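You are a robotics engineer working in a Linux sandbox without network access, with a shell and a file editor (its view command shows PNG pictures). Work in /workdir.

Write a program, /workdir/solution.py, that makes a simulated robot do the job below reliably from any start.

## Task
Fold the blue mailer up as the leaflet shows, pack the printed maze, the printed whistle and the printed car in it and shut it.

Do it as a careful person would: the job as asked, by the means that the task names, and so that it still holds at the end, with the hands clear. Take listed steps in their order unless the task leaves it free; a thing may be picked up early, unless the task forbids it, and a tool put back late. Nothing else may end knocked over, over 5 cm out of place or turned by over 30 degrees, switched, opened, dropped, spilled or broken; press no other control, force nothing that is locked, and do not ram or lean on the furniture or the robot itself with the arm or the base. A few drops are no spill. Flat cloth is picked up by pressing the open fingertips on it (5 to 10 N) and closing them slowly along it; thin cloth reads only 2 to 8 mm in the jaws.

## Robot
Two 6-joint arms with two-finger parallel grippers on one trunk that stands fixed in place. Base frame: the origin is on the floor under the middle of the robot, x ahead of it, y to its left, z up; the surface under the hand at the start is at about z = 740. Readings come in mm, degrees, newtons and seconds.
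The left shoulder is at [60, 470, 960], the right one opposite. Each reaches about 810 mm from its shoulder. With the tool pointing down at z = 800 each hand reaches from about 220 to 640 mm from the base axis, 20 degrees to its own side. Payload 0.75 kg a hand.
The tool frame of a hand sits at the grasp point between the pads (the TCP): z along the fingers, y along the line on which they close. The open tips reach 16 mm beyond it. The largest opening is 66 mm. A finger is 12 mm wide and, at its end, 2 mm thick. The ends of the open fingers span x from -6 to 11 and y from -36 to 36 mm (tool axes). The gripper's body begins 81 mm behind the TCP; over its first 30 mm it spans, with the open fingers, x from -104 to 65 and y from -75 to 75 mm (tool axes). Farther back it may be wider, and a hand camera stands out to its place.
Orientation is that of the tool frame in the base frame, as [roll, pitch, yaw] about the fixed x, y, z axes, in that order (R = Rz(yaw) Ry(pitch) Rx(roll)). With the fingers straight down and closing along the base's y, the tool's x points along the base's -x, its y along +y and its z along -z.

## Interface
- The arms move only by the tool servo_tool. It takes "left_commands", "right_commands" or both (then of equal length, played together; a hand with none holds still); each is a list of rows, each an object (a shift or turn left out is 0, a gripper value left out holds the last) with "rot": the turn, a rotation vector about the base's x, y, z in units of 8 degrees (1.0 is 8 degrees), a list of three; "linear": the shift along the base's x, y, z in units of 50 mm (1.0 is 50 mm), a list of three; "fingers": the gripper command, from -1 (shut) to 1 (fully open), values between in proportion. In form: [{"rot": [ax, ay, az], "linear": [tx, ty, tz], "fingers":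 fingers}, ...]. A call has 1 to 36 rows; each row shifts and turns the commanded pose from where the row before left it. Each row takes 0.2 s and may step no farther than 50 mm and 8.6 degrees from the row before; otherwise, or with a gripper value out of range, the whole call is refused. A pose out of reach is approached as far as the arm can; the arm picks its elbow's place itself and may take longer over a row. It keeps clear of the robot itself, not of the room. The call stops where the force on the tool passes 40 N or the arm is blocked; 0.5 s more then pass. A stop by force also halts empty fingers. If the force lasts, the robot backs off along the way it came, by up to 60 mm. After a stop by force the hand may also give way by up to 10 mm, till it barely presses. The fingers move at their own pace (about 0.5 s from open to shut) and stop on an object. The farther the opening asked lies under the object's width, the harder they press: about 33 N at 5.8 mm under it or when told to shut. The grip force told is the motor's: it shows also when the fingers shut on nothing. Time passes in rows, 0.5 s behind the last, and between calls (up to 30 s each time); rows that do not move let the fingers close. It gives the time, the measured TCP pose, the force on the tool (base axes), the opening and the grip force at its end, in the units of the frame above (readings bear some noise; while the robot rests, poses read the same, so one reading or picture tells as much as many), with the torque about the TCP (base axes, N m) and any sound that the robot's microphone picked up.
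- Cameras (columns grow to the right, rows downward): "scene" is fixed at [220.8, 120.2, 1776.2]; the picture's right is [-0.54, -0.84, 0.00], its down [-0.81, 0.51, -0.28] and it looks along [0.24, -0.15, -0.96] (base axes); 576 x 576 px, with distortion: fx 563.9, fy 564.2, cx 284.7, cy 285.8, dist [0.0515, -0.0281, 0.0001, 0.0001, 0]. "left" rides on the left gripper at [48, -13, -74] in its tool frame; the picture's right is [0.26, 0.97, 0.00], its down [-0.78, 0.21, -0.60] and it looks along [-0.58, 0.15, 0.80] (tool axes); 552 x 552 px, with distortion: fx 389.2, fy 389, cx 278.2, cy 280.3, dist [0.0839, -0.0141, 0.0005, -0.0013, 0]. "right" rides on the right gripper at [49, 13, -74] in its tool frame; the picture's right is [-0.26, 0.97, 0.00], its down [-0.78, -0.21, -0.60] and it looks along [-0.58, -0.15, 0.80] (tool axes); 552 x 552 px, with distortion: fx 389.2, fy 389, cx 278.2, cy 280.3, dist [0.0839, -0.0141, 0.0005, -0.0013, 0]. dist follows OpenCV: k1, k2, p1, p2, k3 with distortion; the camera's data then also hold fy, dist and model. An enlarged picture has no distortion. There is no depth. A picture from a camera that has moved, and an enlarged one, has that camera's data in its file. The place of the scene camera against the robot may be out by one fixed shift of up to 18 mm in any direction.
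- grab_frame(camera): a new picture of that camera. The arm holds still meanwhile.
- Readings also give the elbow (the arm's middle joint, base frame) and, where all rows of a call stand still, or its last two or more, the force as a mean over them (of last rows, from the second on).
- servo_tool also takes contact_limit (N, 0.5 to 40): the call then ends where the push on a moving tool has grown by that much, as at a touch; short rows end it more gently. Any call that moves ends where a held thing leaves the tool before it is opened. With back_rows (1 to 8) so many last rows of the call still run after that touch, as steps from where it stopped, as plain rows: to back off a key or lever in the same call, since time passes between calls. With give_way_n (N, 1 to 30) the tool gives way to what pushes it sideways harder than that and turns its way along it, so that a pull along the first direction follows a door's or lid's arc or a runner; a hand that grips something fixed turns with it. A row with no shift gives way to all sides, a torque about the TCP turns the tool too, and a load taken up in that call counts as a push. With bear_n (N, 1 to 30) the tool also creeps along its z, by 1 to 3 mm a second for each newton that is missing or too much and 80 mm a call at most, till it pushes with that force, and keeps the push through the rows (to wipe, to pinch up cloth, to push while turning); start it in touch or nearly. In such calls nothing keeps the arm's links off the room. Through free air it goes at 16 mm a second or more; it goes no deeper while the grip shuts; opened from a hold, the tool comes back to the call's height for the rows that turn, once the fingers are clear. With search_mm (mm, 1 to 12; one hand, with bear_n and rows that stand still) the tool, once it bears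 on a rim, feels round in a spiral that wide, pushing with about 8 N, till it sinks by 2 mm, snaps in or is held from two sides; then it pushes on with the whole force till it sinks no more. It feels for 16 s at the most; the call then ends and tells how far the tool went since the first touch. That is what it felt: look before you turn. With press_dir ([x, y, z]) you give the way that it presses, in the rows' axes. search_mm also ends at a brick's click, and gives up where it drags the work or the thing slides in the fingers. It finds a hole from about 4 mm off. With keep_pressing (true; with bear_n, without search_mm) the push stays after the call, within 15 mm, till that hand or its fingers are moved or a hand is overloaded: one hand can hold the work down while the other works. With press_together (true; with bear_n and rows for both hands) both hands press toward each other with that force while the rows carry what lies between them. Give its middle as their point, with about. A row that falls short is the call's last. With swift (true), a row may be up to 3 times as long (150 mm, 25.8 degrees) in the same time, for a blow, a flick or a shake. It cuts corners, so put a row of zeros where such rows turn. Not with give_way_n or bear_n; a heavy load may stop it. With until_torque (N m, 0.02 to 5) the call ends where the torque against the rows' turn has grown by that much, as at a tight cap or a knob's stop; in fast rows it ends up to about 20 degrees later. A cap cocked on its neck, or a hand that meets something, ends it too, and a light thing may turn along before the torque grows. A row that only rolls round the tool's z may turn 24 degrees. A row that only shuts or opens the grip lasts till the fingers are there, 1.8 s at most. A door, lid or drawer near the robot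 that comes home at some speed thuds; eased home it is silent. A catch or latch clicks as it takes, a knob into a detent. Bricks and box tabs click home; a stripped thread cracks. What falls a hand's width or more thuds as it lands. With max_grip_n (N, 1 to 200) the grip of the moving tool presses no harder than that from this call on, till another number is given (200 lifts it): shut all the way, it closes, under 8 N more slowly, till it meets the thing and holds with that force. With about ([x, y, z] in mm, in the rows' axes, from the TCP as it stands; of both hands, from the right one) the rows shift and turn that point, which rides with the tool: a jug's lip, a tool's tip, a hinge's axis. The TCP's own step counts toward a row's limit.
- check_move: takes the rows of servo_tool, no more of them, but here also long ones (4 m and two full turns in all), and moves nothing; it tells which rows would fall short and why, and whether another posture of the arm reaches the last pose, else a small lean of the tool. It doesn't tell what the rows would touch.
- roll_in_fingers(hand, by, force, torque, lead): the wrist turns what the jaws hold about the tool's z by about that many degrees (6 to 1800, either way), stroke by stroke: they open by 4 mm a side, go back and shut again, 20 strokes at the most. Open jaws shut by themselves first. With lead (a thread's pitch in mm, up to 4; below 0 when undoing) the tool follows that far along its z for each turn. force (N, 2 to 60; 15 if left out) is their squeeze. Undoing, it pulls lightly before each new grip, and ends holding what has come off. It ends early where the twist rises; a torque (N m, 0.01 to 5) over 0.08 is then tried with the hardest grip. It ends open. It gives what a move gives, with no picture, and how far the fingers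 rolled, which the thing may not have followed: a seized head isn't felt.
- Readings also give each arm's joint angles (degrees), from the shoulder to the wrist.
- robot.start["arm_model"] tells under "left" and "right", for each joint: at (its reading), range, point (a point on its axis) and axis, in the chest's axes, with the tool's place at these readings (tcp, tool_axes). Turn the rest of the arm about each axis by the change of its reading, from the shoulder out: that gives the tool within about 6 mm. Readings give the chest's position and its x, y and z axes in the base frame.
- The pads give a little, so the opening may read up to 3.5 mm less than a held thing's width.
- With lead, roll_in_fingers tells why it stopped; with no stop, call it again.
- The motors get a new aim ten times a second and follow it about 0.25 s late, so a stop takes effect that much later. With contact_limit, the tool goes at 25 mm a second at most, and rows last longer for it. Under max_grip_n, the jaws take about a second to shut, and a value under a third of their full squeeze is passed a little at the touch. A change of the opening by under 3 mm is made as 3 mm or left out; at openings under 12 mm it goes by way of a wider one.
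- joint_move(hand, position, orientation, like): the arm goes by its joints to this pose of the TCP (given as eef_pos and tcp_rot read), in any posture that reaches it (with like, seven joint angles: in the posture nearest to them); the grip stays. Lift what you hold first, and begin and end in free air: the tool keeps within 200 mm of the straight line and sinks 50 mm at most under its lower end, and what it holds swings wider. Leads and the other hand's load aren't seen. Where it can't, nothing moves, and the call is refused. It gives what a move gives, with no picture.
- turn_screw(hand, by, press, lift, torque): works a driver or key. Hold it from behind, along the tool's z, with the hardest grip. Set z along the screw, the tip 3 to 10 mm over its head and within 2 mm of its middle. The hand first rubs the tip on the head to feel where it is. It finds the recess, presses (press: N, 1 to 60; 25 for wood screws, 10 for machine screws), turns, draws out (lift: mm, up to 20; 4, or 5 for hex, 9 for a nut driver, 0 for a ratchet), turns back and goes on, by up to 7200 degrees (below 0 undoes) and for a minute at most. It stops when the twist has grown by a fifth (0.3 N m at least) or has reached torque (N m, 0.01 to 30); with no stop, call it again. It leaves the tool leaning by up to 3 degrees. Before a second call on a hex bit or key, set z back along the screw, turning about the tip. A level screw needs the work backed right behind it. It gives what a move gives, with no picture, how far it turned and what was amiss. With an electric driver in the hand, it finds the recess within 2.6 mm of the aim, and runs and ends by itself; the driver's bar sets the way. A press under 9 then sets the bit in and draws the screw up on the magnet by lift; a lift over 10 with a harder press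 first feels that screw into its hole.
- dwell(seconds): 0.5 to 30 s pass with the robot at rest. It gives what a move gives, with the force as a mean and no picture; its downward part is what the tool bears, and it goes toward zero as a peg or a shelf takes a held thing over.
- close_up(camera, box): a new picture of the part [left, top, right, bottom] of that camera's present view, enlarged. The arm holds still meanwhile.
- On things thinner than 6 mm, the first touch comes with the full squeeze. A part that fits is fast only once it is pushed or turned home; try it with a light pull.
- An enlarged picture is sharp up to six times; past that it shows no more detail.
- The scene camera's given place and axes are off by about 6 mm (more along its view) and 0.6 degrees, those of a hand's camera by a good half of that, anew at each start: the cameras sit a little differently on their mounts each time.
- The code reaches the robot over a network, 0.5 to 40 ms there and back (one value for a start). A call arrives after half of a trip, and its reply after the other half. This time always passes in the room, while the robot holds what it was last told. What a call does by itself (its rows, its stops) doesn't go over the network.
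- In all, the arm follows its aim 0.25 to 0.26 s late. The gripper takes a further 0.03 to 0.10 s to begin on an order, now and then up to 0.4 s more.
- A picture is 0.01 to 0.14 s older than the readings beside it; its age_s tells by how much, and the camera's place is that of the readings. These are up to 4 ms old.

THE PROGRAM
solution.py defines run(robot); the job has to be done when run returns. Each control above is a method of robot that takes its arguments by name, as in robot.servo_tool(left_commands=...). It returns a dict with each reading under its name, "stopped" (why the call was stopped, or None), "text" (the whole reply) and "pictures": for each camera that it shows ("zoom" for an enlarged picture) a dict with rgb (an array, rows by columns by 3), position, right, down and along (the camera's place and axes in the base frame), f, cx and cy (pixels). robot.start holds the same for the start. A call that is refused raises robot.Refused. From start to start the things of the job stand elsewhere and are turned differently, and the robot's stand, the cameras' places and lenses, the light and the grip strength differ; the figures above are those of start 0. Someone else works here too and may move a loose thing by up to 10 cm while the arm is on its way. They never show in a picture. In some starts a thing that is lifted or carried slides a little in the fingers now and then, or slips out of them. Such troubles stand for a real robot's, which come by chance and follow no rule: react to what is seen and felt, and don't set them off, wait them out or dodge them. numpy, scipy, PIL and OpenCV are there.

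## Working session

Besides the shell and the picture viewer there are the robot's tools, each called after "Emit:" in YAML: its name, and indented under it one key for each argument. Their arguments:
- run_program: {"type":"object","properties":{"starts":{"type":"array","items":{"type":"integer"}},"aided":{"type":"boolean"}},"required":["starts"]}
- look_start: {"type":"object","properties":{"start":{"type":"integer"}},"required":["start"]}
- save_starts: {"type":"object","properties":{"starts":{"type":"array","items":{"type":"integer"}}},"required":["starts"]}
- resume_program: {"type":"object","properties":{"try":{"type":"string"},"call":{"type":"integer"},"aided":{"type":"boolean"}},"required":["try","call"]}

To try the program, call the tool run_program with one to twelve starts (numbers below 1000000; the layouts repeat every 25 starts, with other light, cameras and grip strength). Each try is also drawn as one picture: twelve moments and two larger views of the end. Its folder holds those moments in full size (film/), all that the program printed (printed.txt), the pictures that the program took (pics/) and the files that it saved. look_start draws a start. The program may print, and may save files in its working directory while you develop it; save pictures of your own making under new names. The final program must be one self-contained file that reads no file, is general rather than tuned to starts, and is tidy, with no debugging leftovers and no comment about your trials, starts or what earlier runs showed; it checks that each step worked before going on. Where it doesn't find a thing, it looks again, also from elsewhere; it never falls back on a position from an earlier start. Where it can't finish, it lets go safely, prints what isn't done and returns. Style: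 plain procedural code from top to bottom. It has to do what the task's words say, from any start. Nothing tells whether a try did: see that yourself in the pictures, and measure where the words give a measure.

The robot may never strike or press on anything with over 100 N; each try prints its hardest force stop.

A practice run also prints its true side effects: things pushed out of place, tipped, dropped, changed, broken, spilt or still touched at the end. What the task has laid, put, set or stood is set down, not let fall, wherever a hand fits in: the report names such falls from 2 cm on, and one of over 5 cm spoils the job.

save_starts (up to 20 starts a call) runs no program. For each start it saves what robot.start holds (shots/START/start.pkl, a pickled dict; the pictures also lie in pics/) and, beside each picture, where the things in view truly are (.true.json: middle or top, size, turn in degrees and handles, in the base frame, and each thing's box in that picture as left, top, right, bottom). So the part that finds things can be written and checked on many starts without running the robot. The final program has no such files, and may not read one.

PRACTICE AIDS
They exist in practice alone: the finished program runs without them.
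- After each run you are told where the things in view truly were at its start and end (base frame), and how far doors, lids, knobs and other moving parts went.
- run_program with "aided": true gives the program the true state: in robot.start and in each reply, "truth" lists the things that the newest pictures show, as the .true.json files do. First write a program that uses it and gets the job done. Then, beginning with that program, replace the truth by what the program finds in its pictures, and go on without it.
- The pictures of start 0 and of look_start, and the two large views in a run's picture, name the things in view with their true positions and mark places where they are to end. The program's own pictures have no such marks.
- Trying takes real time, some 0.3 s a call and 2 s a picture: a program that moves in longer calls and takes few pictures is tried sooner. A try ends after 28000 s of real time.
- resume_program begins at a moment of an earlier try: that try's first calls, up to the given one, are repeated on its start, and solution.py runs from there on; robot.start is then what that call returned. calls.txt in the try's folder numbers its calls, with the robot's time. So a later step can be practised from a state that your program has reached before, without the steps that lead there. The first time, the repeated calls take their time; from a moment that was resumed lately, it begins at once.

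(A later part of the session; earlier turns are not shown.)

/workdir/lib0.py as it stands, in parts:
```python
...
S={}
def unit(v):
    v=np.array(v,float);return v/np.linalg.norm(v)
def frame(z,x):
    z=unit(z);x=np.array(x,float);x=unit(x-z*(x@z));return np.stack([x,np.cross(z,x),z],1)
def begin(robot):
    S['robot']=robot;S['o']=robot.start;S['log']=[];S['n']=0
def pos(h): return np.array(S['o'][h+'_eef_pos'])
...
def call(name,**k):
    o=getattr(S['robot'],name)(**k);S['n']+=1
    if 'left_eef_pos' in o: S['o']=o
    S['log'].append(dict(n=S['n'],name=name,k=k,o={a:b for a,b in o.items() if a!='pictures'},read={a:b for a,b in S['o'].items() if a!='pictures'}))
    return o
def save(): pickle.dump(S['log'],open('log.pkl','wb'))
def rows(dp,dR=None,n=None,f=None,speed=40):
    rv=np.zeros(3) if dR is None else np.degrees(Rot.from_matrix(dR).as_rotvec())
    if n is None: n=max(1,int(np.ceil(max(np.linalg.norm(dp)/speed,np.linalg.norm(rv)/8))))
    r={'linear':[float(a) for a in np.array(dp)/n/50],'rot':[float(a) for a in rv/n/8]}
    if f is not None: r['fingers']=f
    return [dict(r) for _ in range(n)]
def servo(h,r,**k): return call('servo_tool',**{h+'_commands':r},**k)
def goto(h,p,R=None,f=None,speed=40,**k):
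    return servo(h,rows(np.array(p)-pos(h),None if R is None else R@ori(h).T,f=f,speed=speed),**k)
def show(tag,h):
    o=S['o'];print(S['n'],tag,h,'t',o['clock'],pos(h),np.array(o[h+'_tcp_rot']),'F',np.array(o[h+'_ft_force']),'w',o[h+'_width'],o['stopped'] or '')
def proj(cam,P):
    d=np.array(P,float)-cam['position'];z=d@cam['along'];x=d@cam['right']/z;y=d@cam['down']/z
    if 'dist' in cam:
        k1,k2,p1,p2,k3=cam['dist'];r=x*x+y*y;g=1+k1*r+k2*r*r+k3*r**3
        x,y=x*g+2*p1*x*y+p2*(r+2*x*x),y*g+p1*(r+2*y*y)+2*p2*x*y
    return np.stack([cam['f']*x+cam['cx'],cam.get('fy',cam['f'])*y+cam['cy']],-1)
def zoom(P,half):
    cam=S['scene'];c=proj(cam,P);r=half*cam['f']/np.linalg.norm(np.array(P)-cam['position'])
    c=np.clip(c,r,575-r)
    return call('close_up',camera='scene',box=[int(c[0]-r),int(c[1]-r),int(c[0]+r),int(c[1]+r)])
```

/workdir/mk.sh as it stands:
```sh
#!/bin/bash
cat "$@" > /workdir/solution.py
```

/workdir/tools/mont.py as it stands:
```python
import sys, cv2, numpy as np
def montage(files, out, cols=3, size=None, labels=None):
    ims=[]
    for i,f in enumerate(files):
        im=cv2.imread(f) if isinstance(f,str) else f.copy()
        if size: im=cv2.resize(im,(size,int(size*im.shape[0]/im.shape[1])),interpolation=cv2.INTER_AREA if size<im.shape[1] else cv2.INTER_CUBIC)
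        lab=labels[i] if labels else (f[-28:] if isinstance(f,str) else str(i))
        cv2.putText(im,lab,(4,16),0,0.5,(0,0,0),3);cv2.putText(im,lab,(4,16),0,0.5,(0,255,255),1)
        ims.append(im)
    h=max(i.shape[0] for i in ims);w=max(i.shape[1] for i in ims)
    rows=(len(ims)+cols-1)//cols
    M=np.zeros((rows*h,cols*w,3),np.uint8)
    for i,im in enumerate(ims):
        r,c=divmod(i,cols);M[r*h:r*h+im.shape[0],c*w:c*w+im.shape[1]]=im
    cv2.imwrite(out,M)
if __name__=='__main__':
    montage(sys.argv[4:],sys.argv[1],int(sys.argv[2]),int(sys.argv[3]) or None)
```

View /workdir/view/a.png

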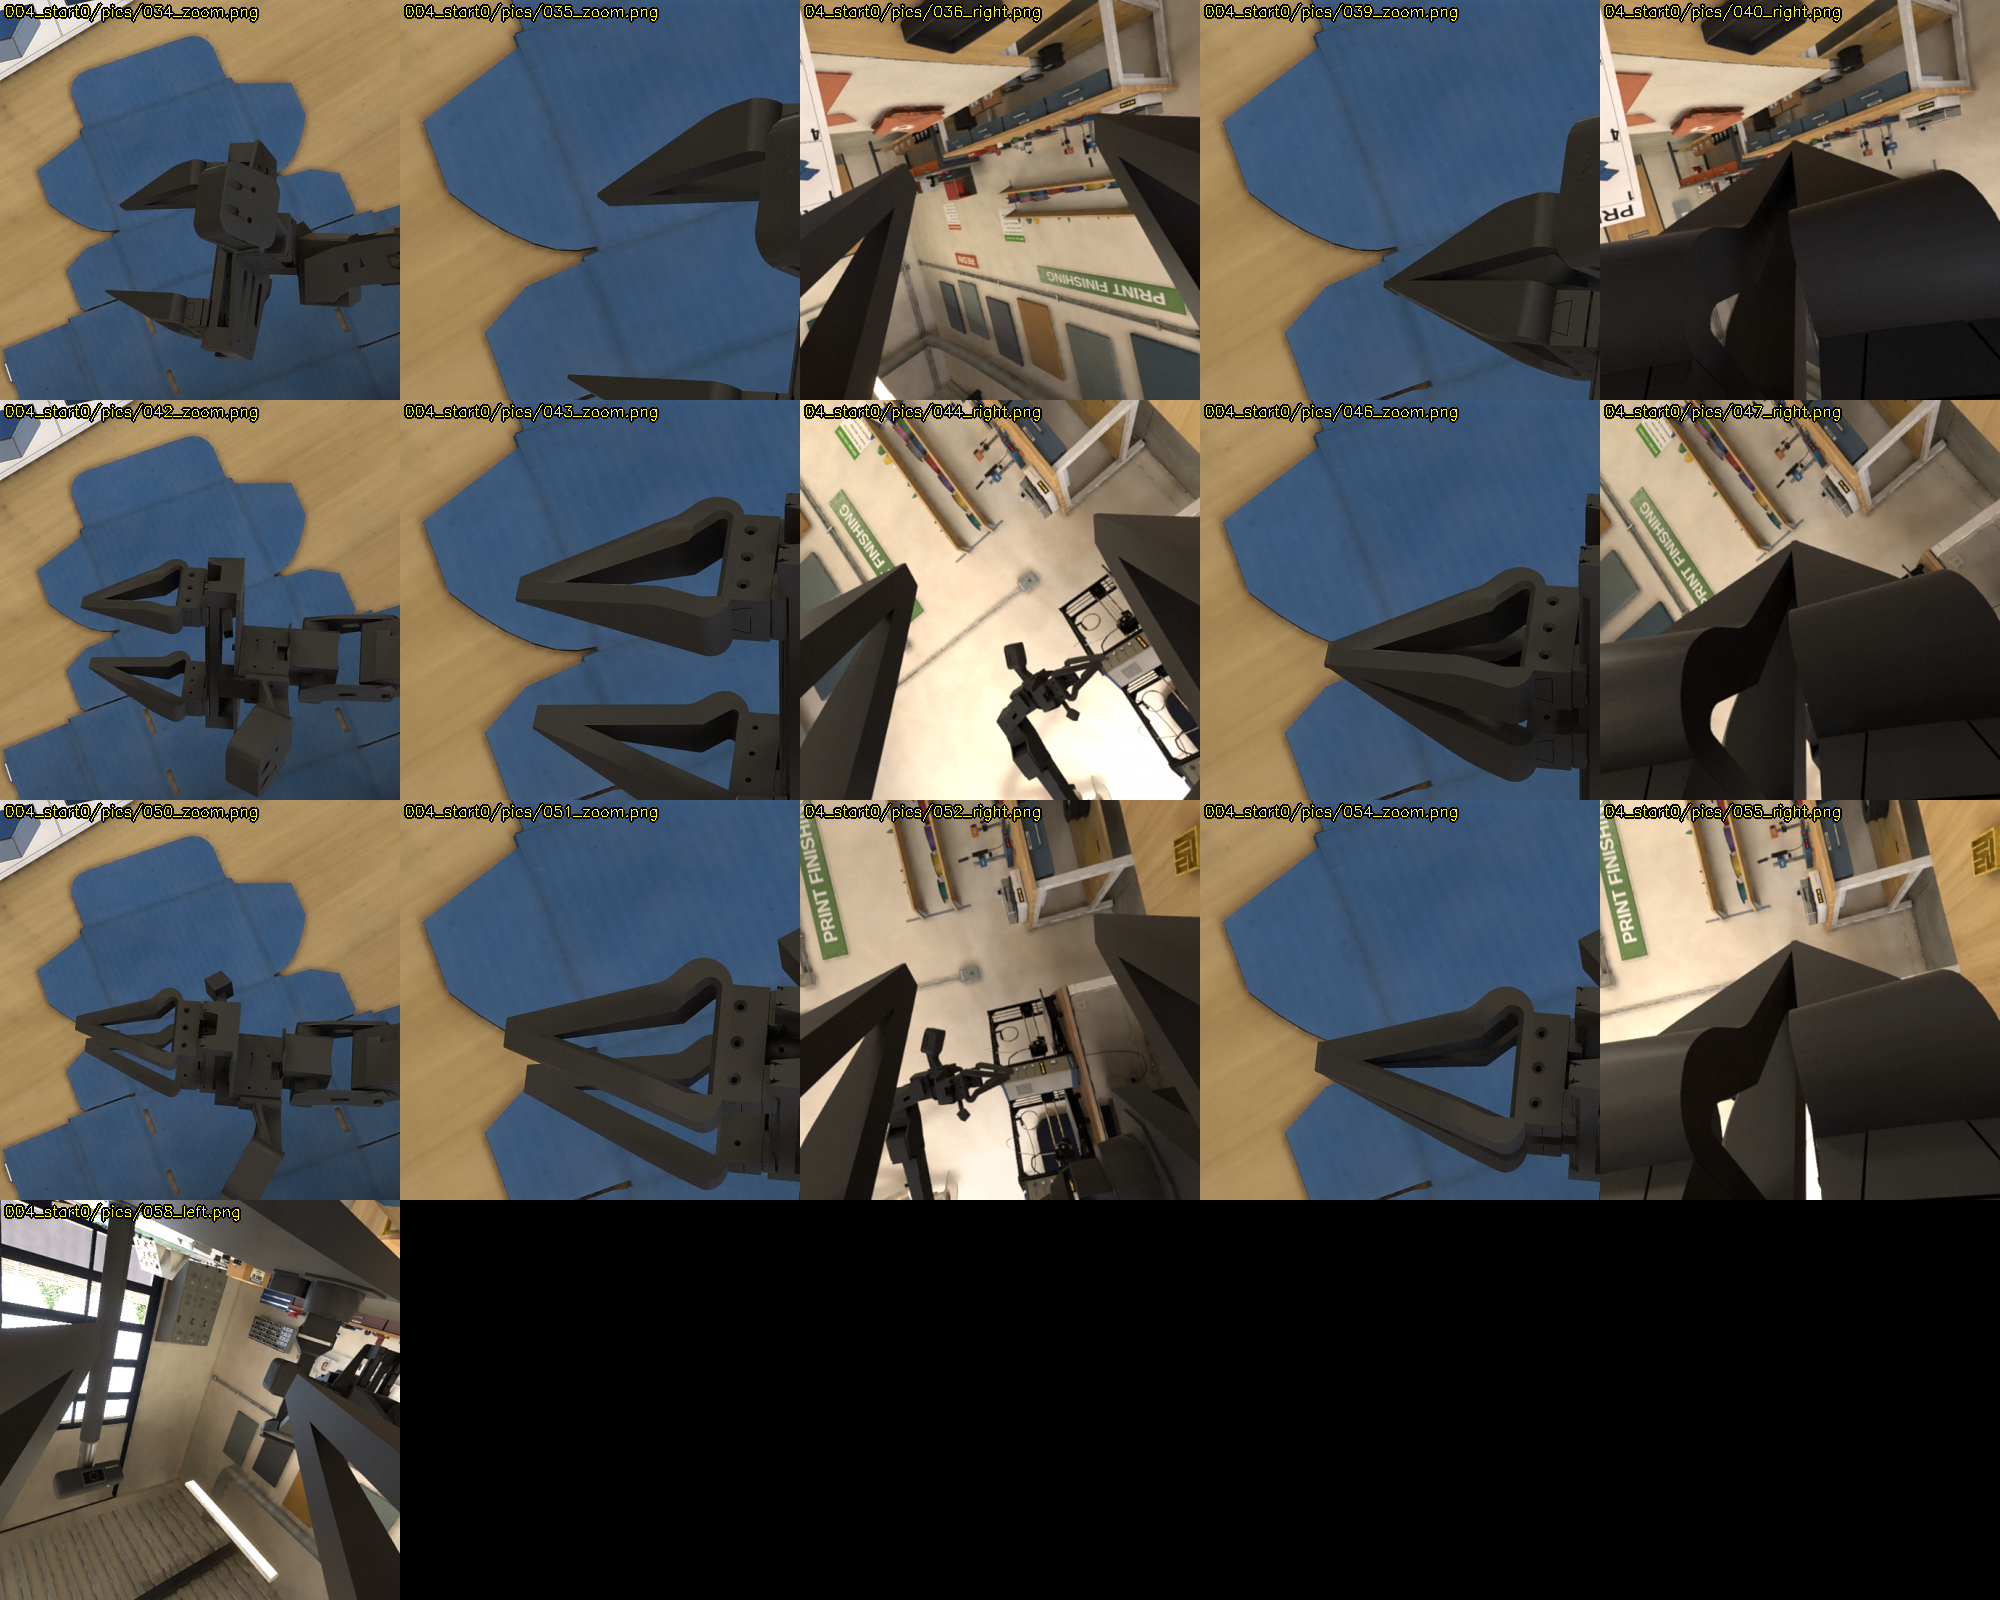

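```bash
cd /workdir
cat >> lib0.py <<'E'
def jmove(h,p,R,like=None):
    k=dict(like=[float(a) for a in like]) if like is not None else {}
    return call('joint_move',hand=h,position=[float(a) for a in p],orientation=[float(a) for a in Rot.from_matrix(R).as_euler('xyz',degrees=True)],**k)
E
cat > exp/e2.py <<'E'
def run(robot):
    begin(robot);S['scene']=robot.start['pictures']['scene']
    goto('left',[300,430,1050]);show('away','left')
    h='right'
    P=np.array([460,0,980.])
    d=unit(P-S['scene']['position'])
    z=unit(np.array([0.8,1,0])-d*(d@[0.8,1,0]))
    for x in (d,np.cross(d,z),-d):
        R=frame(z,x)
        jmove(h,P,R);show('pose',h)
        servo(h,rows([0,0,0],f=1))
        zoom(P-z*110,150);zoom(P-z*30,70)
        servo(h,rows([0,0,0],f=-1))
        zoom(P-z*30,70)
    servo(h,rows([0,0,0],f=1))
    jmove(h,[350,-400,1050],frame([0,0,-1],[-1,0,0]))
    jmove('left',[420,200,900],frame([0,0,-1],[1,0.4,0]));show('look','left')
    call('grab_frame',camera='left')
    jmove('left',[420,250,850],frame([-0.5,-0.3,-1],[1,0.4,0]));show('look','left')
    call('grab_frame',camera='left')
    jmove('left',[400,280,850],frame([0,-0.5,-1],[0.4,1,0]));show('look','left')
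    call('grab_frame',camera='left')
    save()
E
./mk.sh lib0.py exp/e2.py
```

```text
(no output)
```

Emit:
run_program:
  starts: [0]

```text
start 0: the program ran to its end; ended at 28 s after 27 calls; force stops 0; side effects: none; picture: runs/005_start0/film.png
truly, at the start (base frame, mm): blue mailer middle [324.0, -118.0, 741.0], turned -102.0 degrees; printed maze middle [542.0, 275.0, 748.0], turned 166.0 degrees; blue mailer inside top [328.0, -119.0, 743.0], turned -102.0 degrees; printed whistle middle [515.0, 180.0, 748.0], turned -104.0 degrees; printed car middle [430.0, 184.0, 749.0], turned -164.0 degrees; blue mailer left outer wall middle [350.0, 5.0, 741.0], turned to -0.0 degrees (shut 90.0, open 0.0); blue mailer back wall middle [413.0, -137.0, 741.0], turned to -0.0 degrees (shut 90.0, open 0.0); blue mailer left back ear middle [436.0, -24.0, 741.0], turned to 0.0 degrees (shut 90.0, open 0.0); blue mailer front wall middle [234.0, -99.0, 741.0], turned to 0.0 degrees (shut 90.0, open 0.0); blue mailer left wall top middle [358.0, 40.0, 741.0], turned to 0.0 degrees (shut 90.0, open 0.0); blue mailer left front ear middle [260.0, 14.0, 741.0], turned to -0.0 degrees (shut 90.0, open 0.0); blue mailer left inner wall middle [365.0, 75.0, 741.0], turned to 0.0 degrees (shut 90.0, open 0.0); blue mailer right outer wall middle [297.0, -241.0, 741.0], turned to -0.0 degrees (shut 90.0, open 0.0); blue mailer lid middle [501.0, -156.0, 741.0], turned to -0.0 degrees (shut 90.0, open 0.0); blue mailer right back ear middle [387.0, -251.0, 741.0], turned to 0.0 degrees (shut 90.0, open 0.0); blue mailer left lid wing middle [524.0, -53.0, 741.0], turned to 0.0 degrees (shut 90.0, open 0.0)
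truly, at the end (base frame, mm): blue mailer middle [324.0, -118.0, 741.0], turned -102.0 degrees; printed maze middle [542.0, 275.0, 748.0], turned 166.0 degrees; blue mailer inside top [328.0, -119.0, 743.0], turned -102.0 degrees; printed whistle middle [515.0, 180.0, 748.0], turned -104.0 degrees; printed car middle [430.0, 184.0, 749.0], turned -164.0 degrees; transfer tape middle [285.0, 230.0, 750.0], turned -99.0 degrees; blue mailer left inner wall middle [365.0, 75.0, 741.0], turned to 0.0 degrees (shut 90.0, open 0.0); blue mailer left wall top middle [358.0, 40.0, 741.0], turned to 0.0 degrees (shut 90.0, open 0.0); blue mailer left outer wall middle [350.0, 5.0, 741.0], turned to -0.0 degrees (shut 90.0, open 0.0); blue mailer left front ear middle [260.0, 14.0, 741.0], turned to -0.0 degrees (shut 90.0, open 0.0); blue mailer right inner wall middle [282.0, -311.0, 741.0], turned to 0.0 degrees (shut 90.0, open 0.0); tape tray middle [705.0, 230.0, 754.0], turned 168.0 degrees; blue mailer left back ear middle [436.0, -24.0, 741.0], turned to 0.0 degrees (shut 90.0, open 0.0); blue mailer right wall top middle [290.0, -276.0, 741.0], turned to 0.0 degrees (shut 90.0, open 0.0); blue mailer right back ear middle [387.0, -251.0, 741.0], turned to 0.0 degrees (shut 90.0, open 0.0); blue mailer right outer wall middle [297.0, -241.0, 741.0], turned to -0.0 degrees (shut 90.0, open 0.0)
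truly, parts that move: blue mailer left outer wall turns from 90 (shut) to 0 (open) degrees: -0 at the start, -0 to -0 on the way, -0 at the end; blue mailer back wall turns from 90 (shut) to 0 (open) degrees: -0 at the start, -0 to -0 on the way, -0 at the end; blue mailer left back ear turns from 90 (shut) to 0 (open) degrees: 0 at the start, 0 to 0 on the way, 0 at the end; blue mailer front wall turns from 90 (shut) to 0 (open) degrees: 0 at the start, 0 to 0 on the way, 0 at the end; blue mailer left wall top turns from 90 (shut) to 0 (open) degrees: 0 at the start, 0 to 0 on the way, 0 at the end; blue mailer left front ear turns from 90 (shut) to 0 (open) degrees: -0 at the start, -0 to -0 on the way, -0 at the end; blue mailer left inner wall turns from 90 (shut) to 0 (open) degrees: 0 at the start, 0 to 0 on the way, 0 at the end; blue mailer right outer wall turns from 90 (shut) to 0 (open) degrees: -0 at the start, -0 to -0 on the way, -0 at the end
1 away left t 2.2 [ 299.9  428.8 1053.1] [180.   -1.1 179.9] F [ 7.2 -1.   3.7] w 66.0 
2 pose right t 5.5 [458.9   1.1 973.1] [-81.9  71.7 -29.6] F [1.6 1.5 3.3] w 66.0 
8 pose right t 9.4 [459.5  -0.  973.6] [-87.  -18.1 -38.4] F [1.3 0.3 1.8] w 0.0 
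14 pose right t 15.9 [459.1   0.1 971.2] [ 82.3 -71.2 150. ] F [-2.4 -2.4  1.1] w 0.0 
22 look left t 25.6 [416.5 204.2 895. ] [-179.     0.6   22.1] F [-7.   5.1  0.7] w 66.0 
24 look left t 26.8 [416.7 251.5 845.6] [174.9  29.6  19. ] F [-9.   3.8  1. ] w 66.0 
26 look left t 28.3 [395.5 280.7 835.9] [170.7  24.2  63.4] F [ 7.8 -2.3 -3.8] w 66.0
```

```bash
cd /workdir; cat > tools/toolview.py <<'E'
import sys,glob,pickle,json,numpy as np,cv2
sys.path.insert(0,'/workdir');sys.path.insert(0,'/workdir/tools')
from lib0 import *
from mont import montage
d=sorted(glob.glob('runs/*'))[-1]
L=[l for l in pickle.load(open(d+'/log.pkl','rb')) if l['name']=='close_up']
F=sorted(glob.glob(d+'/pics/*zoom.png'));ims=[]
for i,(l,f) in enumerate(zip(L,F)):
    cam={k:np.array(v) for k,v in json.load(open(f[:-3]+'json')).items()};im=cv2.imread(f)
    p=np.array(l['read']['right_eef_pos']);R=Rot.from_euler('xyz',l['read']['right_tcp_rot'],degrees=True).as_matrix()
    big=i%3==0;s=2 if big else 4.4;z0=40 if big else 36
    Z,A=np.meshgrid(z0-np.arange(640)/s,(np.arange(640)-320)/s)
    ax=R[:,0] if i//3==1 else R[:,1]
    q=proj(cam,p+Z[...,None]*R[:,2]+A[...,None]*ax).astype(np.float32)
    w=np.clip(cv2.remap(im,q[...,0],q[...,1],cv2.INTER_CUBIC)*2.0,0,255).astype(np.uint8)
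    st=50 if big else 20
    for z in range(0,-300,-st):
        x=int((z0-z)*s);cv2.line(w,(x,0),(x,640),(0,200,200),1);cv2.putText(w,str(z),(x,630),0,.45,(255,255,255))
    for a in range(-3*st,3*st+1,st):
        y=int(320+a*s);cv2.line(w,(0,y),(640,y),(0,200,200),1);cv2.putText(w,str(a),(0,y),0,.45,(255,255,255))
    ims.append(w)
montage(ims[:6],'view/a.png',3)
montage(sorted(glob.glob(d+'/pics/*left.png'))[1:],'view/b.png',3)
E
python3 tools/toolview.py
```

```text
(no output)
```

View /workdir/view/a.png

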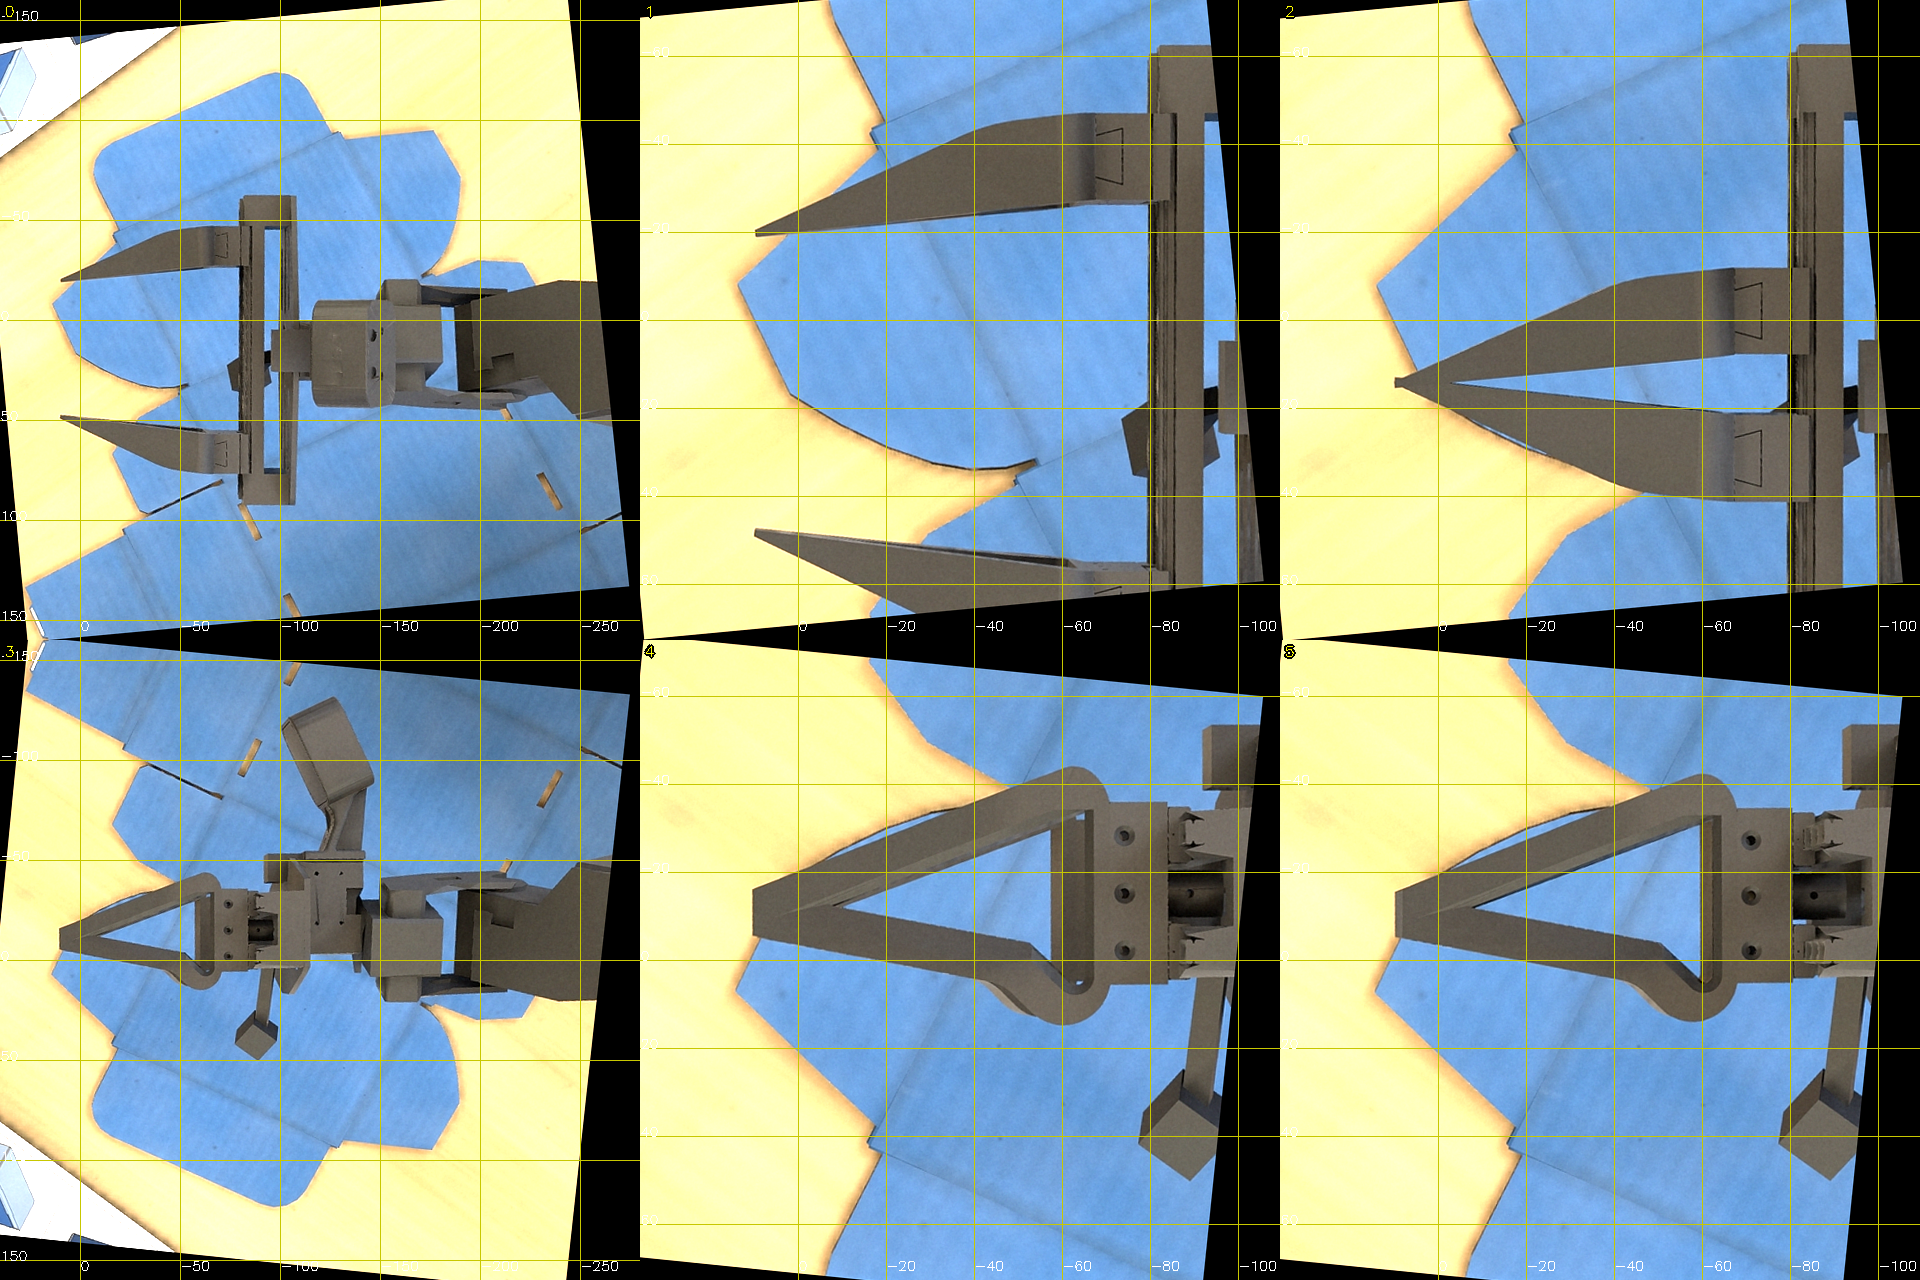

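View /workdir/view/b.png

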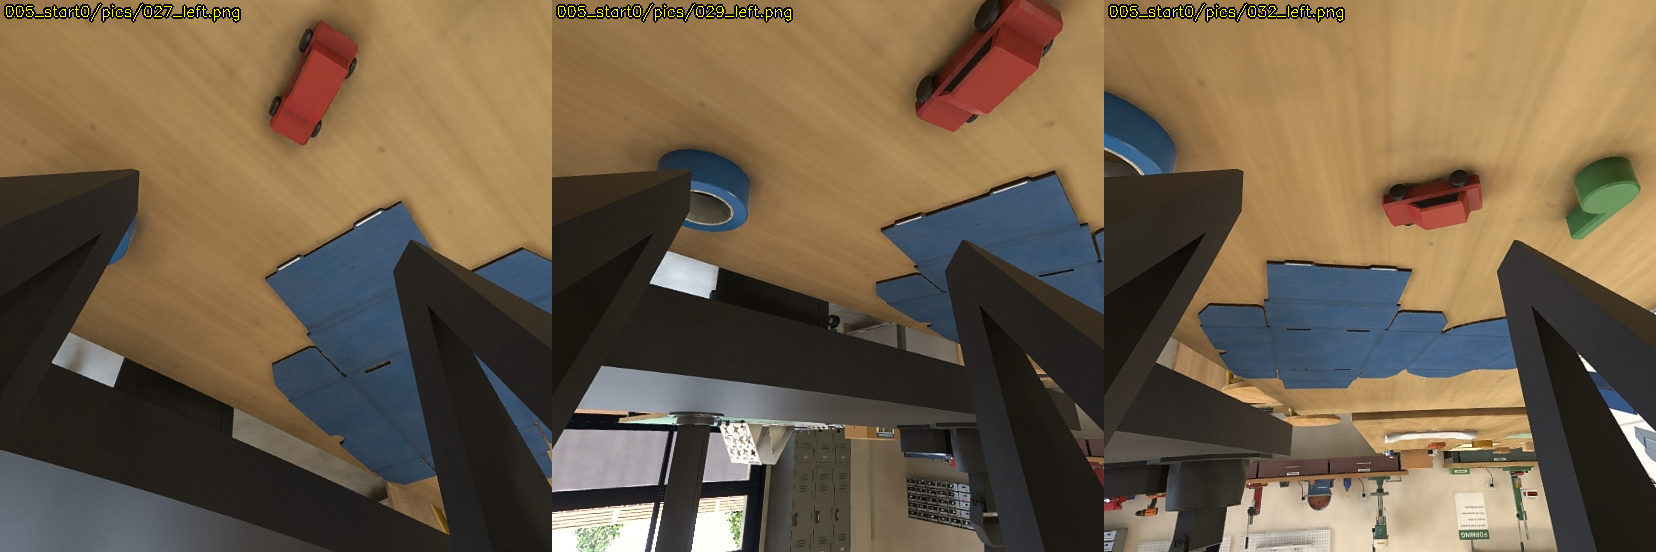

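```bash
cd /workdir
cat > model.py <<'E'
import numpy as np, cv2
from scipy.spatial.transform import Rotation as Rot
from scipy.optimize import least_squares
from scipy.ndimage import map_coordinates
def mirror(poly,su,sv):
    p=np.array(poly,float)*[su,sv];return p if su*sv>0 else p[::-1]
def sym(half):
    return np.array(list(half)+[(u,-v) for u,v in half[::-1]],float)
def ccw(p):
    p=np.array(p,float);q=np.roll(p,-1,0)
    return p if (p[:,0]*q[:,1]-p[:,1]*q[:,0]).sum()>0 else p[::-1]
EAR=[(62.2,89.8),(62.2,141.5),(66,145.5),(106.5,145.5),(120.5,120.5),(122.8,89.8)]
WING=[(126.7,82.2),(128.5,90),(139,109),(149,120),(166,132),(176,138.7),(213.5,138.7),(233,82.2)]
PANELS={'floor':(None,(0,0),(1,0),ccw(sym([(-59,93.2),(59,93.2)]))),
 'front':('floor',(-59,0),(0,1),ccw(sym([(-59,89.8),(-124,89.8),(-124,11),(-116.2,7.8),(-113,1)]))),
 'back':('floor',(59,0),(0,-1),ccw(sym([(59,89.8),(124,89.8)]))),
 'lid':('back',(124,0),(0,-1),ccw(sym([(124,82.2),(238.6,82.2)]))),
 'tuck':('lid',(238.6,0),(0,-1),ccw(sym([(238.6,78),(277,78),(288,75),(296,67),(299,56)])))}
for n,s in (('L',1),('R',-1)):
    PANELS['outer'+n]=('floor',(0,93.2*s),(s,0),ccw(mirror([(-60.6,93.2),(60.6,93.2),(60.6,158.4),(-60.6,158.4)],1,s)))
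    PANELS['top'+n]=('outer'+n,(0,158.4*s),(s,0),ccw(mirror([(-56.6,158.4),(56.6,158.4),(56.6,164.9),(-56.6,164.9)],1,s)))
    PANELS['inner'+n]=('top'+n,(0,164.9*s),(s,0),ccw(mirror([(-56.5,164.9),(56.5,164.9),(53.5,229.3),(-53.5,229.3)],1,s)))
    PANELS['earF'+n]=('front',(0,89.8*s),(s,0),ccw(mirror(EAR,-1,s)))
    PANELS['earB'+n]=('back',(0,89.8*s),(s,0),ccw(mirror(EAR,1,s)))
    PANELS['wing'+n]=('lid',(0,82.2*s),(s,0),ccw(mirror(WING,1,s)))
def rotv(v): return Rot.from_rotvec(v).as_matrix()
def hom(R,p):
    T=np.eye(4);T[:3,:3]=R;T[:3,3]=p;return T
def app(T,P): return np.asarray(P,float)@T[:3,:3].T+T[:3,3]
def box_frame(x,y,a,z=741.5): return hom(rotv([0,0,np.radians(a)]),[x,y,z])
def panel_frames(B,ang):
    T={}
    for n,(par,p,ax,poly) in PANELS.items():
        if par is None: T[n]=B;continue
        R=rotv(np.array([ax[0],ax[1],0.])*np.radians(ang.get(n,0)));p=np.array([p[0],p[1],0.])
        T[n]=T[par]@hom(R,p-R@p)
    return T
def inside(poly,P):
    a=poly[None];b=np.roll(poly,-1,0)[None];x=P[:,None,0];y=P[:,None,1]
    c=(a[...,1]>y)!=(b[...,1]>y)
    xi=a[...,0]+(y-a[...,1])*(b[...,0]-a[...,0])/(b[...,1]-a[...,1]+1e-12)
    return (c&(x<xi)).sum(1)%2==1
def flat_outline(step=4):
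    P=[];N=[]
    for n,(_,_,_,poly) in PANELS.items():
        for a,b in zip(poly,np.roll(poly,-1,0)):
            L=np.linalg.norm(b-a);t=(b-a)/L;k=int(L/step)
            for s in (np.arange(k)+.5)/max(k,1):
                P.append(a+s*(b-a));N.append([t[1],-t[0]])
    P=np.array(P);N=np.array(N);ok=np.ones(len(P),bool)
    for n,(_,_,_,poly) in PANELS.items():
        for d in (1,4,8): ok&=~inside(poly,P+d*N)
    ok&=~((abs(P[:,1])>228)&(abs(abs(P[:,0])-32)<14))
    return np.c_[P[ok],np.full(ok.sum(),1.5)],np.c_[N[ok],np.zeros(ok.sum())]
def cam_pose(cam): return hom(np.stack([cam['right'],cam['down'],cam['along']],1),cam['position'])
def project(cam,T,P):
    d=(np.asarray(P,float)-T[:3,3])@T[:3,:3];z=np.maximum(d[...,2],1);x=d[...,0]/z;y=d[...,1]/z
    if 'dist' in cam:
        k1,k2,p1,p2,k3=cam['dist'];r=np.minimum(x*x+y*y,2);g=1+k1*r+k2*r*r+k3*r**3
        x,y=x*g+2*p1*x*y+p2*(r+2*x*x),y*g+p1*(r+2*y*y)+2*p2*x*y
    return np.stack([cam['f']*x+cam['cx'],cam.get('fy',cam['f'])*y+cam['cy']],-1)
def blueness(rgb):
    im=cv2.GaussianBlur(rgb.astype(np.float32),(0,0),0.8);return (im[...,2]-im[...,0])/(im[...,2]+im[...,0]+20)
def sample(m,q): return map_coordinates(m,[q[...,1],q[...,0]],order=1,cval=0)
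def find_edges(bl,q,n,reach):
    s=np.arange(-reach-8,reach+8.01,0.5);v=sample(bl,q[:,None]+s[None,:,None]*n[:,None])
    thr=0.08
    cross=(v[:,:-1]>thr)&(v[:,1:]<=thr)
    ins=np.roll(v,6,1)[:,:-1]>0.13
    out=np.min([np.roll(v,-k,1)[:,:-1] for k in (6,10,14)],0)<-0.14
    good=cross&ins&out&(abs(s[:-1])<=reach)
    i=np.argmin(np.where(good,abs(s[:-1]),1e9),1);r=np.arange(len(q))
    off=s[i]+0.5*(v[r,i]-thr)/(v[r,i]-v[r,i+1]+1e-9)
    return good[r,i],off
def nudge(T,x): return T@hom(rotv(np.radians(x[3:6])),x[:3])
def fit_camera(cam,T,B,reaches=(45,30,15,8,4,3)):
    P,N=flat_outline();P=app(B,P);N=N@B[:3,:3].T;bl=blueness(cam['rgb']);x=np.zeros(6)
    for reach in reaches:
        C=nudge(T,x);q=project(cam,C,P);t=project(cam,C,P+np.cross(N,[0,0,1]))-q;n=np.c_[t[:,1],-t[:,0]];n/=np.linalg.norm(n,axis=1)[:,None]+1e-9
        n*=np.sign(((project(cam,C,P+N)-q)*n).sum(1))[:,None]
        ok,off=find_edges(bl,q,n,reach);ok&=((P-C[:3,3])@C[:3,2]>30)
        m=q[ok]+off[ok,None]*n[ok]
        f=lambda x:np.r_[((project(cam,nudge(T,x),P[ok])-m)*n[ok]).sum(1),x[:3]/20,x[3:]/6]
        r=least_squares(f,x,loss='cauchy',f_scale=max(reach/5,0.7));x=r.x
    return nudge(T,x),dict(P=P[ok],m=m,n=n[ok],res=r.fun[:-6],cov=np.linalg.inv(r.jac.T@r.jac))
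def draw(cam,C,B,ang={},col=(0,255,255),im=None,z=1.5):
    if im is None: im=cam['rgb'][...,::-1].copy()
    for n,T in panel_frames(B,ang).items():
        poly=PANELS[n][3];d=np.concatenate([np.linspace(a,b,8) for a,b in zip(poly,np.roll(poly,-1,0))])
        W=app(T,np.c_[d,np.full(len(d),z)]);ok=(W-C[:3,3])@C[:3,2]>20;q=np.clip(project(cam,C,W),-3000,3000)
        for i in range(len(q)-1):
            if ok[i] and ok[i+1]: cv2.line(im,tuple((q[i]*8).astype(int)),tuple((q[i+1]*8).astype(int)),col,1,cv2.LINE_AA,3)
    return im
E
cat > kin.py <<'E'
import numpy as np
from model import *
J=[0,1,3,4,5,6]
class Arm:
    def __init__(s,m):
        s.at=np.array(m['at'])[J];s.pt=np.array(m['point'])[J]+[0,0,960];s.ax=np.array(m['axis'])[J];s.ax/=np.linalg.norm(s.ax,axis=1)[:,None]
        s.rng=np.array(m['range'])[J];R=np.array(m['tool_axes']).T;s.T0=hom(Rot.from_matrix(R).as_matrix(),np.array(m['tcp'])+[0,0,960])
    def fk(s,q,full=False):
        T=np.eye(4);P=[];A=[]
        for p,a,d in zip(s.pt,s.ax,np.radians(np.array(q)-s.at)):
            P.append(app(T,p));A.append(T[:3,:3]@a);R=rotv(a*d);T=T@hom(R,p-R@p)
        T=T@s.T0
        return (T,np.array(P),np.array(A)) if full else T
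    def jac(s,q):
        T,P,A=s.fk(q,True);return np.r_[np.cross(A,T[:3,3]-P).T*np.pi/180,A.T]
def perr(A,B): return np.r_[A[:3,3]-B[:3,3],np.degrees(Rot.from_matrix(A[:3,:3]@B[:3,:3].T).as_rotvec())]
E
cat >> lib0.py <<'E'
def boxT():
    t=[t for t in S['o'].get('truth',[]) if t['name']=='blue mailer'] or [t for t in S['robot'].start['truth'] if t['name']=='blue mailer']
    t=t[0];T=np.eye(4);T[:3,:3]=Rot.from_euler('z',t['yaw']+90,degrees=True).as_matrix();T[:3,3]=[t['centre'][0],t['centre'][1],741.5];return T
E
cat > exp/e3.py <<'E'
def run(robot):
    begin(robot);S['scene']=robot.start['pictures']['scene'];B=boxT()
    pickle.dump({k:v for k,v in robot.start.items() if k!='pictures'},open('start.pkl','wb'))
    home={'left':[300,430,1000],'right':[300,-430,1000]};D=frame([0,0,-1],[-1,0,0])
    goto('left',home['left']);goto('right',home['right'])
    zoom(B[:3,3]+B[:3,0]*80,270)
    rng=np.random.default_rng(1)
    for h,sg in (('left',1),('right',-1)):
        for i in range(18):
            yaw=np.radians(rng.uniform(-70,70)-sg*20);xd=-np.array([np.cos(yaw),np.sin(yaw),0])
            tilt=rng.uniform(-0.45,0.45,2)*(i>2)
            z=unit([tilt[0],tilt[1]-0.2*sg*(i>2),-1]);R=frame(z,xd)
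            look=R@np.array([-0.58,0.15*sg,0.8]);hgt=rng.uniform(860,980)
            tgt=B[:3,3]+B[:3,:3]@[rng.uniform(40,120),rng.uniform(-60,60),0]
            p=tgt+look*(hgt-740)/look[2]*1.0
            if p[0]<330: p[0]=330
            o=goto(h,p,R);o=goto(h,p,R)
            call('grab_frame',camera=h)
        goto(h,pos(h)*[1,1,0]+[0,0,1000]);goto(h,home[h],D)
    save()
E
./mk.sh lib0.py exp/e3.py
```

```text
(no output)
```

Emit:
run_program:
  starts: [3,6]
  aided: true

```text
start 3: the program ran to its end; ended at 115 s after 115 calls; force stops 0; side effects: none; picture: runs/006_start3/film.png
truly, at the start (base frame, mm): blue mailer middle [325.0, -43.0, 741.0], turned -85.0 degrees; printed maze middle [397.0, 268.0, 748.0], turned -177.0 degrees; blue mailer inside top [329.0, -43.0, 743.0], turned -85.0 degrees; printed whistle middle [603.0, 107.0, 748.0], turned -79.0 degrees; printed car middle [510.0, 215.0, 749.0], turned -163.0 degrees; blue mailer back wall middle [417.0, -36.0, 741.0], turned to -0.0 degrees (shut 90.0, open 0.0); blue mailer right outer wall middle [336.0, -169.0, 741.0], turned to -0.0 degrees (shut 90.0, open 0.0); blue mailer front wall middle [234.0, -51.0, 741.0], turned to 0.0 degrees (shut 90.0, open 0.0); blue mailer right back ear middle [425.0, -152.0, 741.0], turned to 0.0 degrees (shut 90.0, open 0.0); blue mailer left outer wall middle [315.0, 82.0, 741.0], turned to -0.0 degrees (shut 90.0, open 0.0); blue mailer right wall top middle [339.0, -205.0, 741.0], turned to 0.0 degrees (shut 90.0, open 0.0); blue mailer left back ear middle [406.0, 80.0, 741.0], turned to 0.0 degrees (shut 90.0, open 0.0); blue mailer right front ear middle [245.0, -167.0, 741.0], turned to -0.0 degrees (shut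 90.0, open 0.0); blue mailer lid middle [506.0, -29.0, 741.0], turned to -0.0 degrees (shut 90.0, open 0.0); blue mailer left front ear middle [226.0, 65.0, 741.0], turned to -0.0 degrees (shut 90.0, open 0.0); blue mailer right lid wing middle [515.0, -134.0, 741.0], turned to 0.0 degrees (shut 90.0, open 0.0)
truly, at the end (base frame, mm): blue mailer middle [325.0, -43.0, 741.0], turned -85.0 degrees; printed maze middle [397.0, 268.0, 748.0], turned -177.0 degrees; blue mailer inside top [329.0, -43.0, 743.0], turned -85.0 degrees; printed whistle middle [603.0, 107.0, 748.0], turned -79.0 degrees; printed car middle [510.0, 215.0, 749.0], turned -163.0 degrees; blue mailer right inner wall middle [341.0, -240.0, 741.0], turned to 0.0 degrees (shut 90.0, open 0.0); transfer tape middle [285.0, 230.0, 750.0], turned -99.0 degrees; blue mailer right wall top middle [339.0, -205.0, 741.0], turned to 0.0 degrees (shut 90.0, open 0.0); blue mailer right outer wall middle [336.0, -169.0, 741.0], turned to -0.0 degrees (shut 90.0, open 0.0); blue mailer right front ear middle [245.0, -167.0, 741.0], turned to -0.0 degrees (shut 90.0, open 0.0); blue mailer left inner wall middle [309.0, 153.0, 741.0], turned to 0.0 degrees (shut 90.0, open 0.0); blue mailer right back ear middle [425.0, -152.0, 741.0], turned to 0.0 degrees (shut 90.0, open 0.0); blue mailer left wall top middle [312.0, 118.0, 741.0], turned to 0.0 degrees (shut 90.0, open 0.0); blue mailer left outer wall middle [315.0, 82.0, 741.0], turned to -0.0 degrees (shut 90.0, open 0.0); blue mailer right lid wing middle [515.0, -134.0, 741.0], turned to 0.0 degrees (shut 90.0, open 0.0)
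truly, parts that move: blue mailer back wall turns from 90 (shut) to 0 (open) degrees: -0 at the start, -0 to -0 on the way, -0 at the end; blue mailer right outer wall turns from 90 (shut) to 0 (open) degrees: -0 at the start, -0 to -0 on the way, -0 at the end; blue mailer front wall turns from 90 (shut) to 0 (open) degrees: 0 at the start, 0 to 0 on the way, 0 at the end; blue mailer right back ear turns from 90 (shut) to 0 (open) degrees: 0 at the start, 0 to 0 on the way, 0 at the end; blue mailer left outer wall turns from 90 (shut) to 0 (open) degrees: -0 at the start, -0 to -0 on the way, -0 at the end; blue mailer right wall top turns from 90 (shut) to 0 (open) degrees: 0 at the start, 0 to 0 on the way, 0 at the end; blue mailer left back ear turns from 90 (shut) to 0 (open) degrees: 0 at the start, 0 to 0 on the way, 0 at the end; blue mailer right front ear turns from 90 (shut) to 0 (open) degrees: -0 at the start, -0 to -0 on the way, -0 at the end

start 6: the program ran to its end; ended at 114 s after 115 calls; force stops 0; side effects: none; picture: runs/006_start6/film.png
truly, at the start (base frame, mm): blue mailer middle [362.0, -75.0, 741.0], turned -75.0 degrees; printed maze middle [507.0, 213.0, 748.0], turned 158.0 degrees; blue mailer inside top [366.0, -74.0, 743.0], turned -75.0 degrees; printed whistle middle [639.0, 206.0, 748.0], turned -71.0 degrees; printed car middle [526.0, 291.0, 749.0], turned 162.0 degrees; blue mailer front wall middle [274.0, -99.0, 741.0], turned to 0.0 degrees (shut 90.0, open 0.0); blue mailer right front ear middle [306.0, -211.0, 741.0], turned to -0.0 degrees (shut 90.0, open 0.0); blue mailer right outer wall middle [396.0, -197.0, 741.0], turned to -0.0 degrees (shut 90.0, open 0.0); blue mailer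 back wall middle [450.0, -51.0, 741.0], turned to -0.0 degrees (shut 90.0, open 0.0); blue mailer right wall top middle [405.0, -231.0, 741.0], turned to 0.0 degrees (shut 90.0, open 0.0); blue mailer left front ear middle [244.0, 13.0, 741.0], turned to -0.0 degrees (shut 90.0, open 0.0); blue mailer left outer wall middle [328.0, 46.0, 741.0], turned to -0.0 degrees (shut 90.0, open 0.0); blue mailer right back ear middle [480.0, -163.0, 741.0], turned to 0.0 degrees (shut 90.0, open 0.0); transfer tape middle [285.0, 330.0, 750.0], turned -99.0 degrees; blue mailer right inner wall middle [415.0, -265.0, 741.0], turned to 0.0 degrees (shut 90.0, open 0.0); blue mailer left back ear middle [418.0, 61.0, 741.0], turned to 0.0 degrees (shut 90.0, open 0.0)
truly, at the end (base frame, mm): blue mailer middle [362.0, -75.0, 741.0], turned -75.0 degrees; printed maze middle [507.0, 213.0, 748.0], turned 158.0 degrees; blue mailer inside top [366.0, -74.0, 743.0], turned -75.0 degrees; printed whistle middle [639.0, 206.0, 748.0], turned -71.0 degrees; printed car middle [526.0, 291.0, 749.0], turned 162.0 degrees; transfer tape middle [285.0, 330.0, 750.0], turned -99.0 degrees; blue mailer right inner wall middle [415.0, -265.0, 741.0], turned to 0.0 degrees (shut 90.0, open 0.0); blue mailer right front ear middle [306.0, -211.0, 741.0], turned to -0.0 degrees (shut 90.0, open 0.0); blue mailer right wall top middle [405.0, -231.0, 741.0], turned to 0.0 degrees (shut 90.0, open 0.0); blue mailer right outer wall middle [396.0, -197.0, 741.0], turned to -0.0 degrees (shut 90.0, open 0.0); blue mailer left inner wall middle [309.0, 115.0, 741.0], turned to 0.0 degrees (shut 90.0, open 0.0); blue mailer right back ear middle [480.0, -163.0, 741.0], turned to 0.0 degrees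 (shut 90.0, open 0.0); blue mailer front wall middle [274.0, -99.0, 741.0], turned to 0.0 degrees (shut 90.0, open 0.0); blue mailer left wall top middle [319.0, 81.0, 741.0], turned to 0.0 degrees (shut 90.0, open 0.0)
truly, parts that move: blue mailer front wall turns from 90 (shut) to 0 (open) degrees: 0 at the start, 0 to 0 on the way, 0 at the end; blue mailer right front ear turns from 90 (shut) to 0 (open) degrees: -0 at the start, -0 to -0 on the way, -0 at the end; blue mailer right outer wall turns from 90 (shut) to 0 (open) degrees: -0 at the start, -0 to -0 on the way, -0 at the end; blue mailer back wall turns from 90 (shut) to 0 (open) degrees: -0 at the start, -0 to -0 on the way, -0 at the end; blue mailer right wall top turns from 90 (shut) to 0 (open) degrees: 0 at the start, 0 to 0 on the way, 0 at the end; blue mailer left front ear turns from 90 (shut) to 0 (open) degrees: -0 at the start, -0 to -0 on the way, -0 at the end; blue mailer left outer wall turns from 90 (shut) to 0 (open) degrees: -0 at the start, -0 to -0 on the way, -0 at the end; blue mailer right back ear turns from 90 (shut) to 0 (open) degrees: 0 at the start, 0 to 0 on the way, 0 at the end
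```

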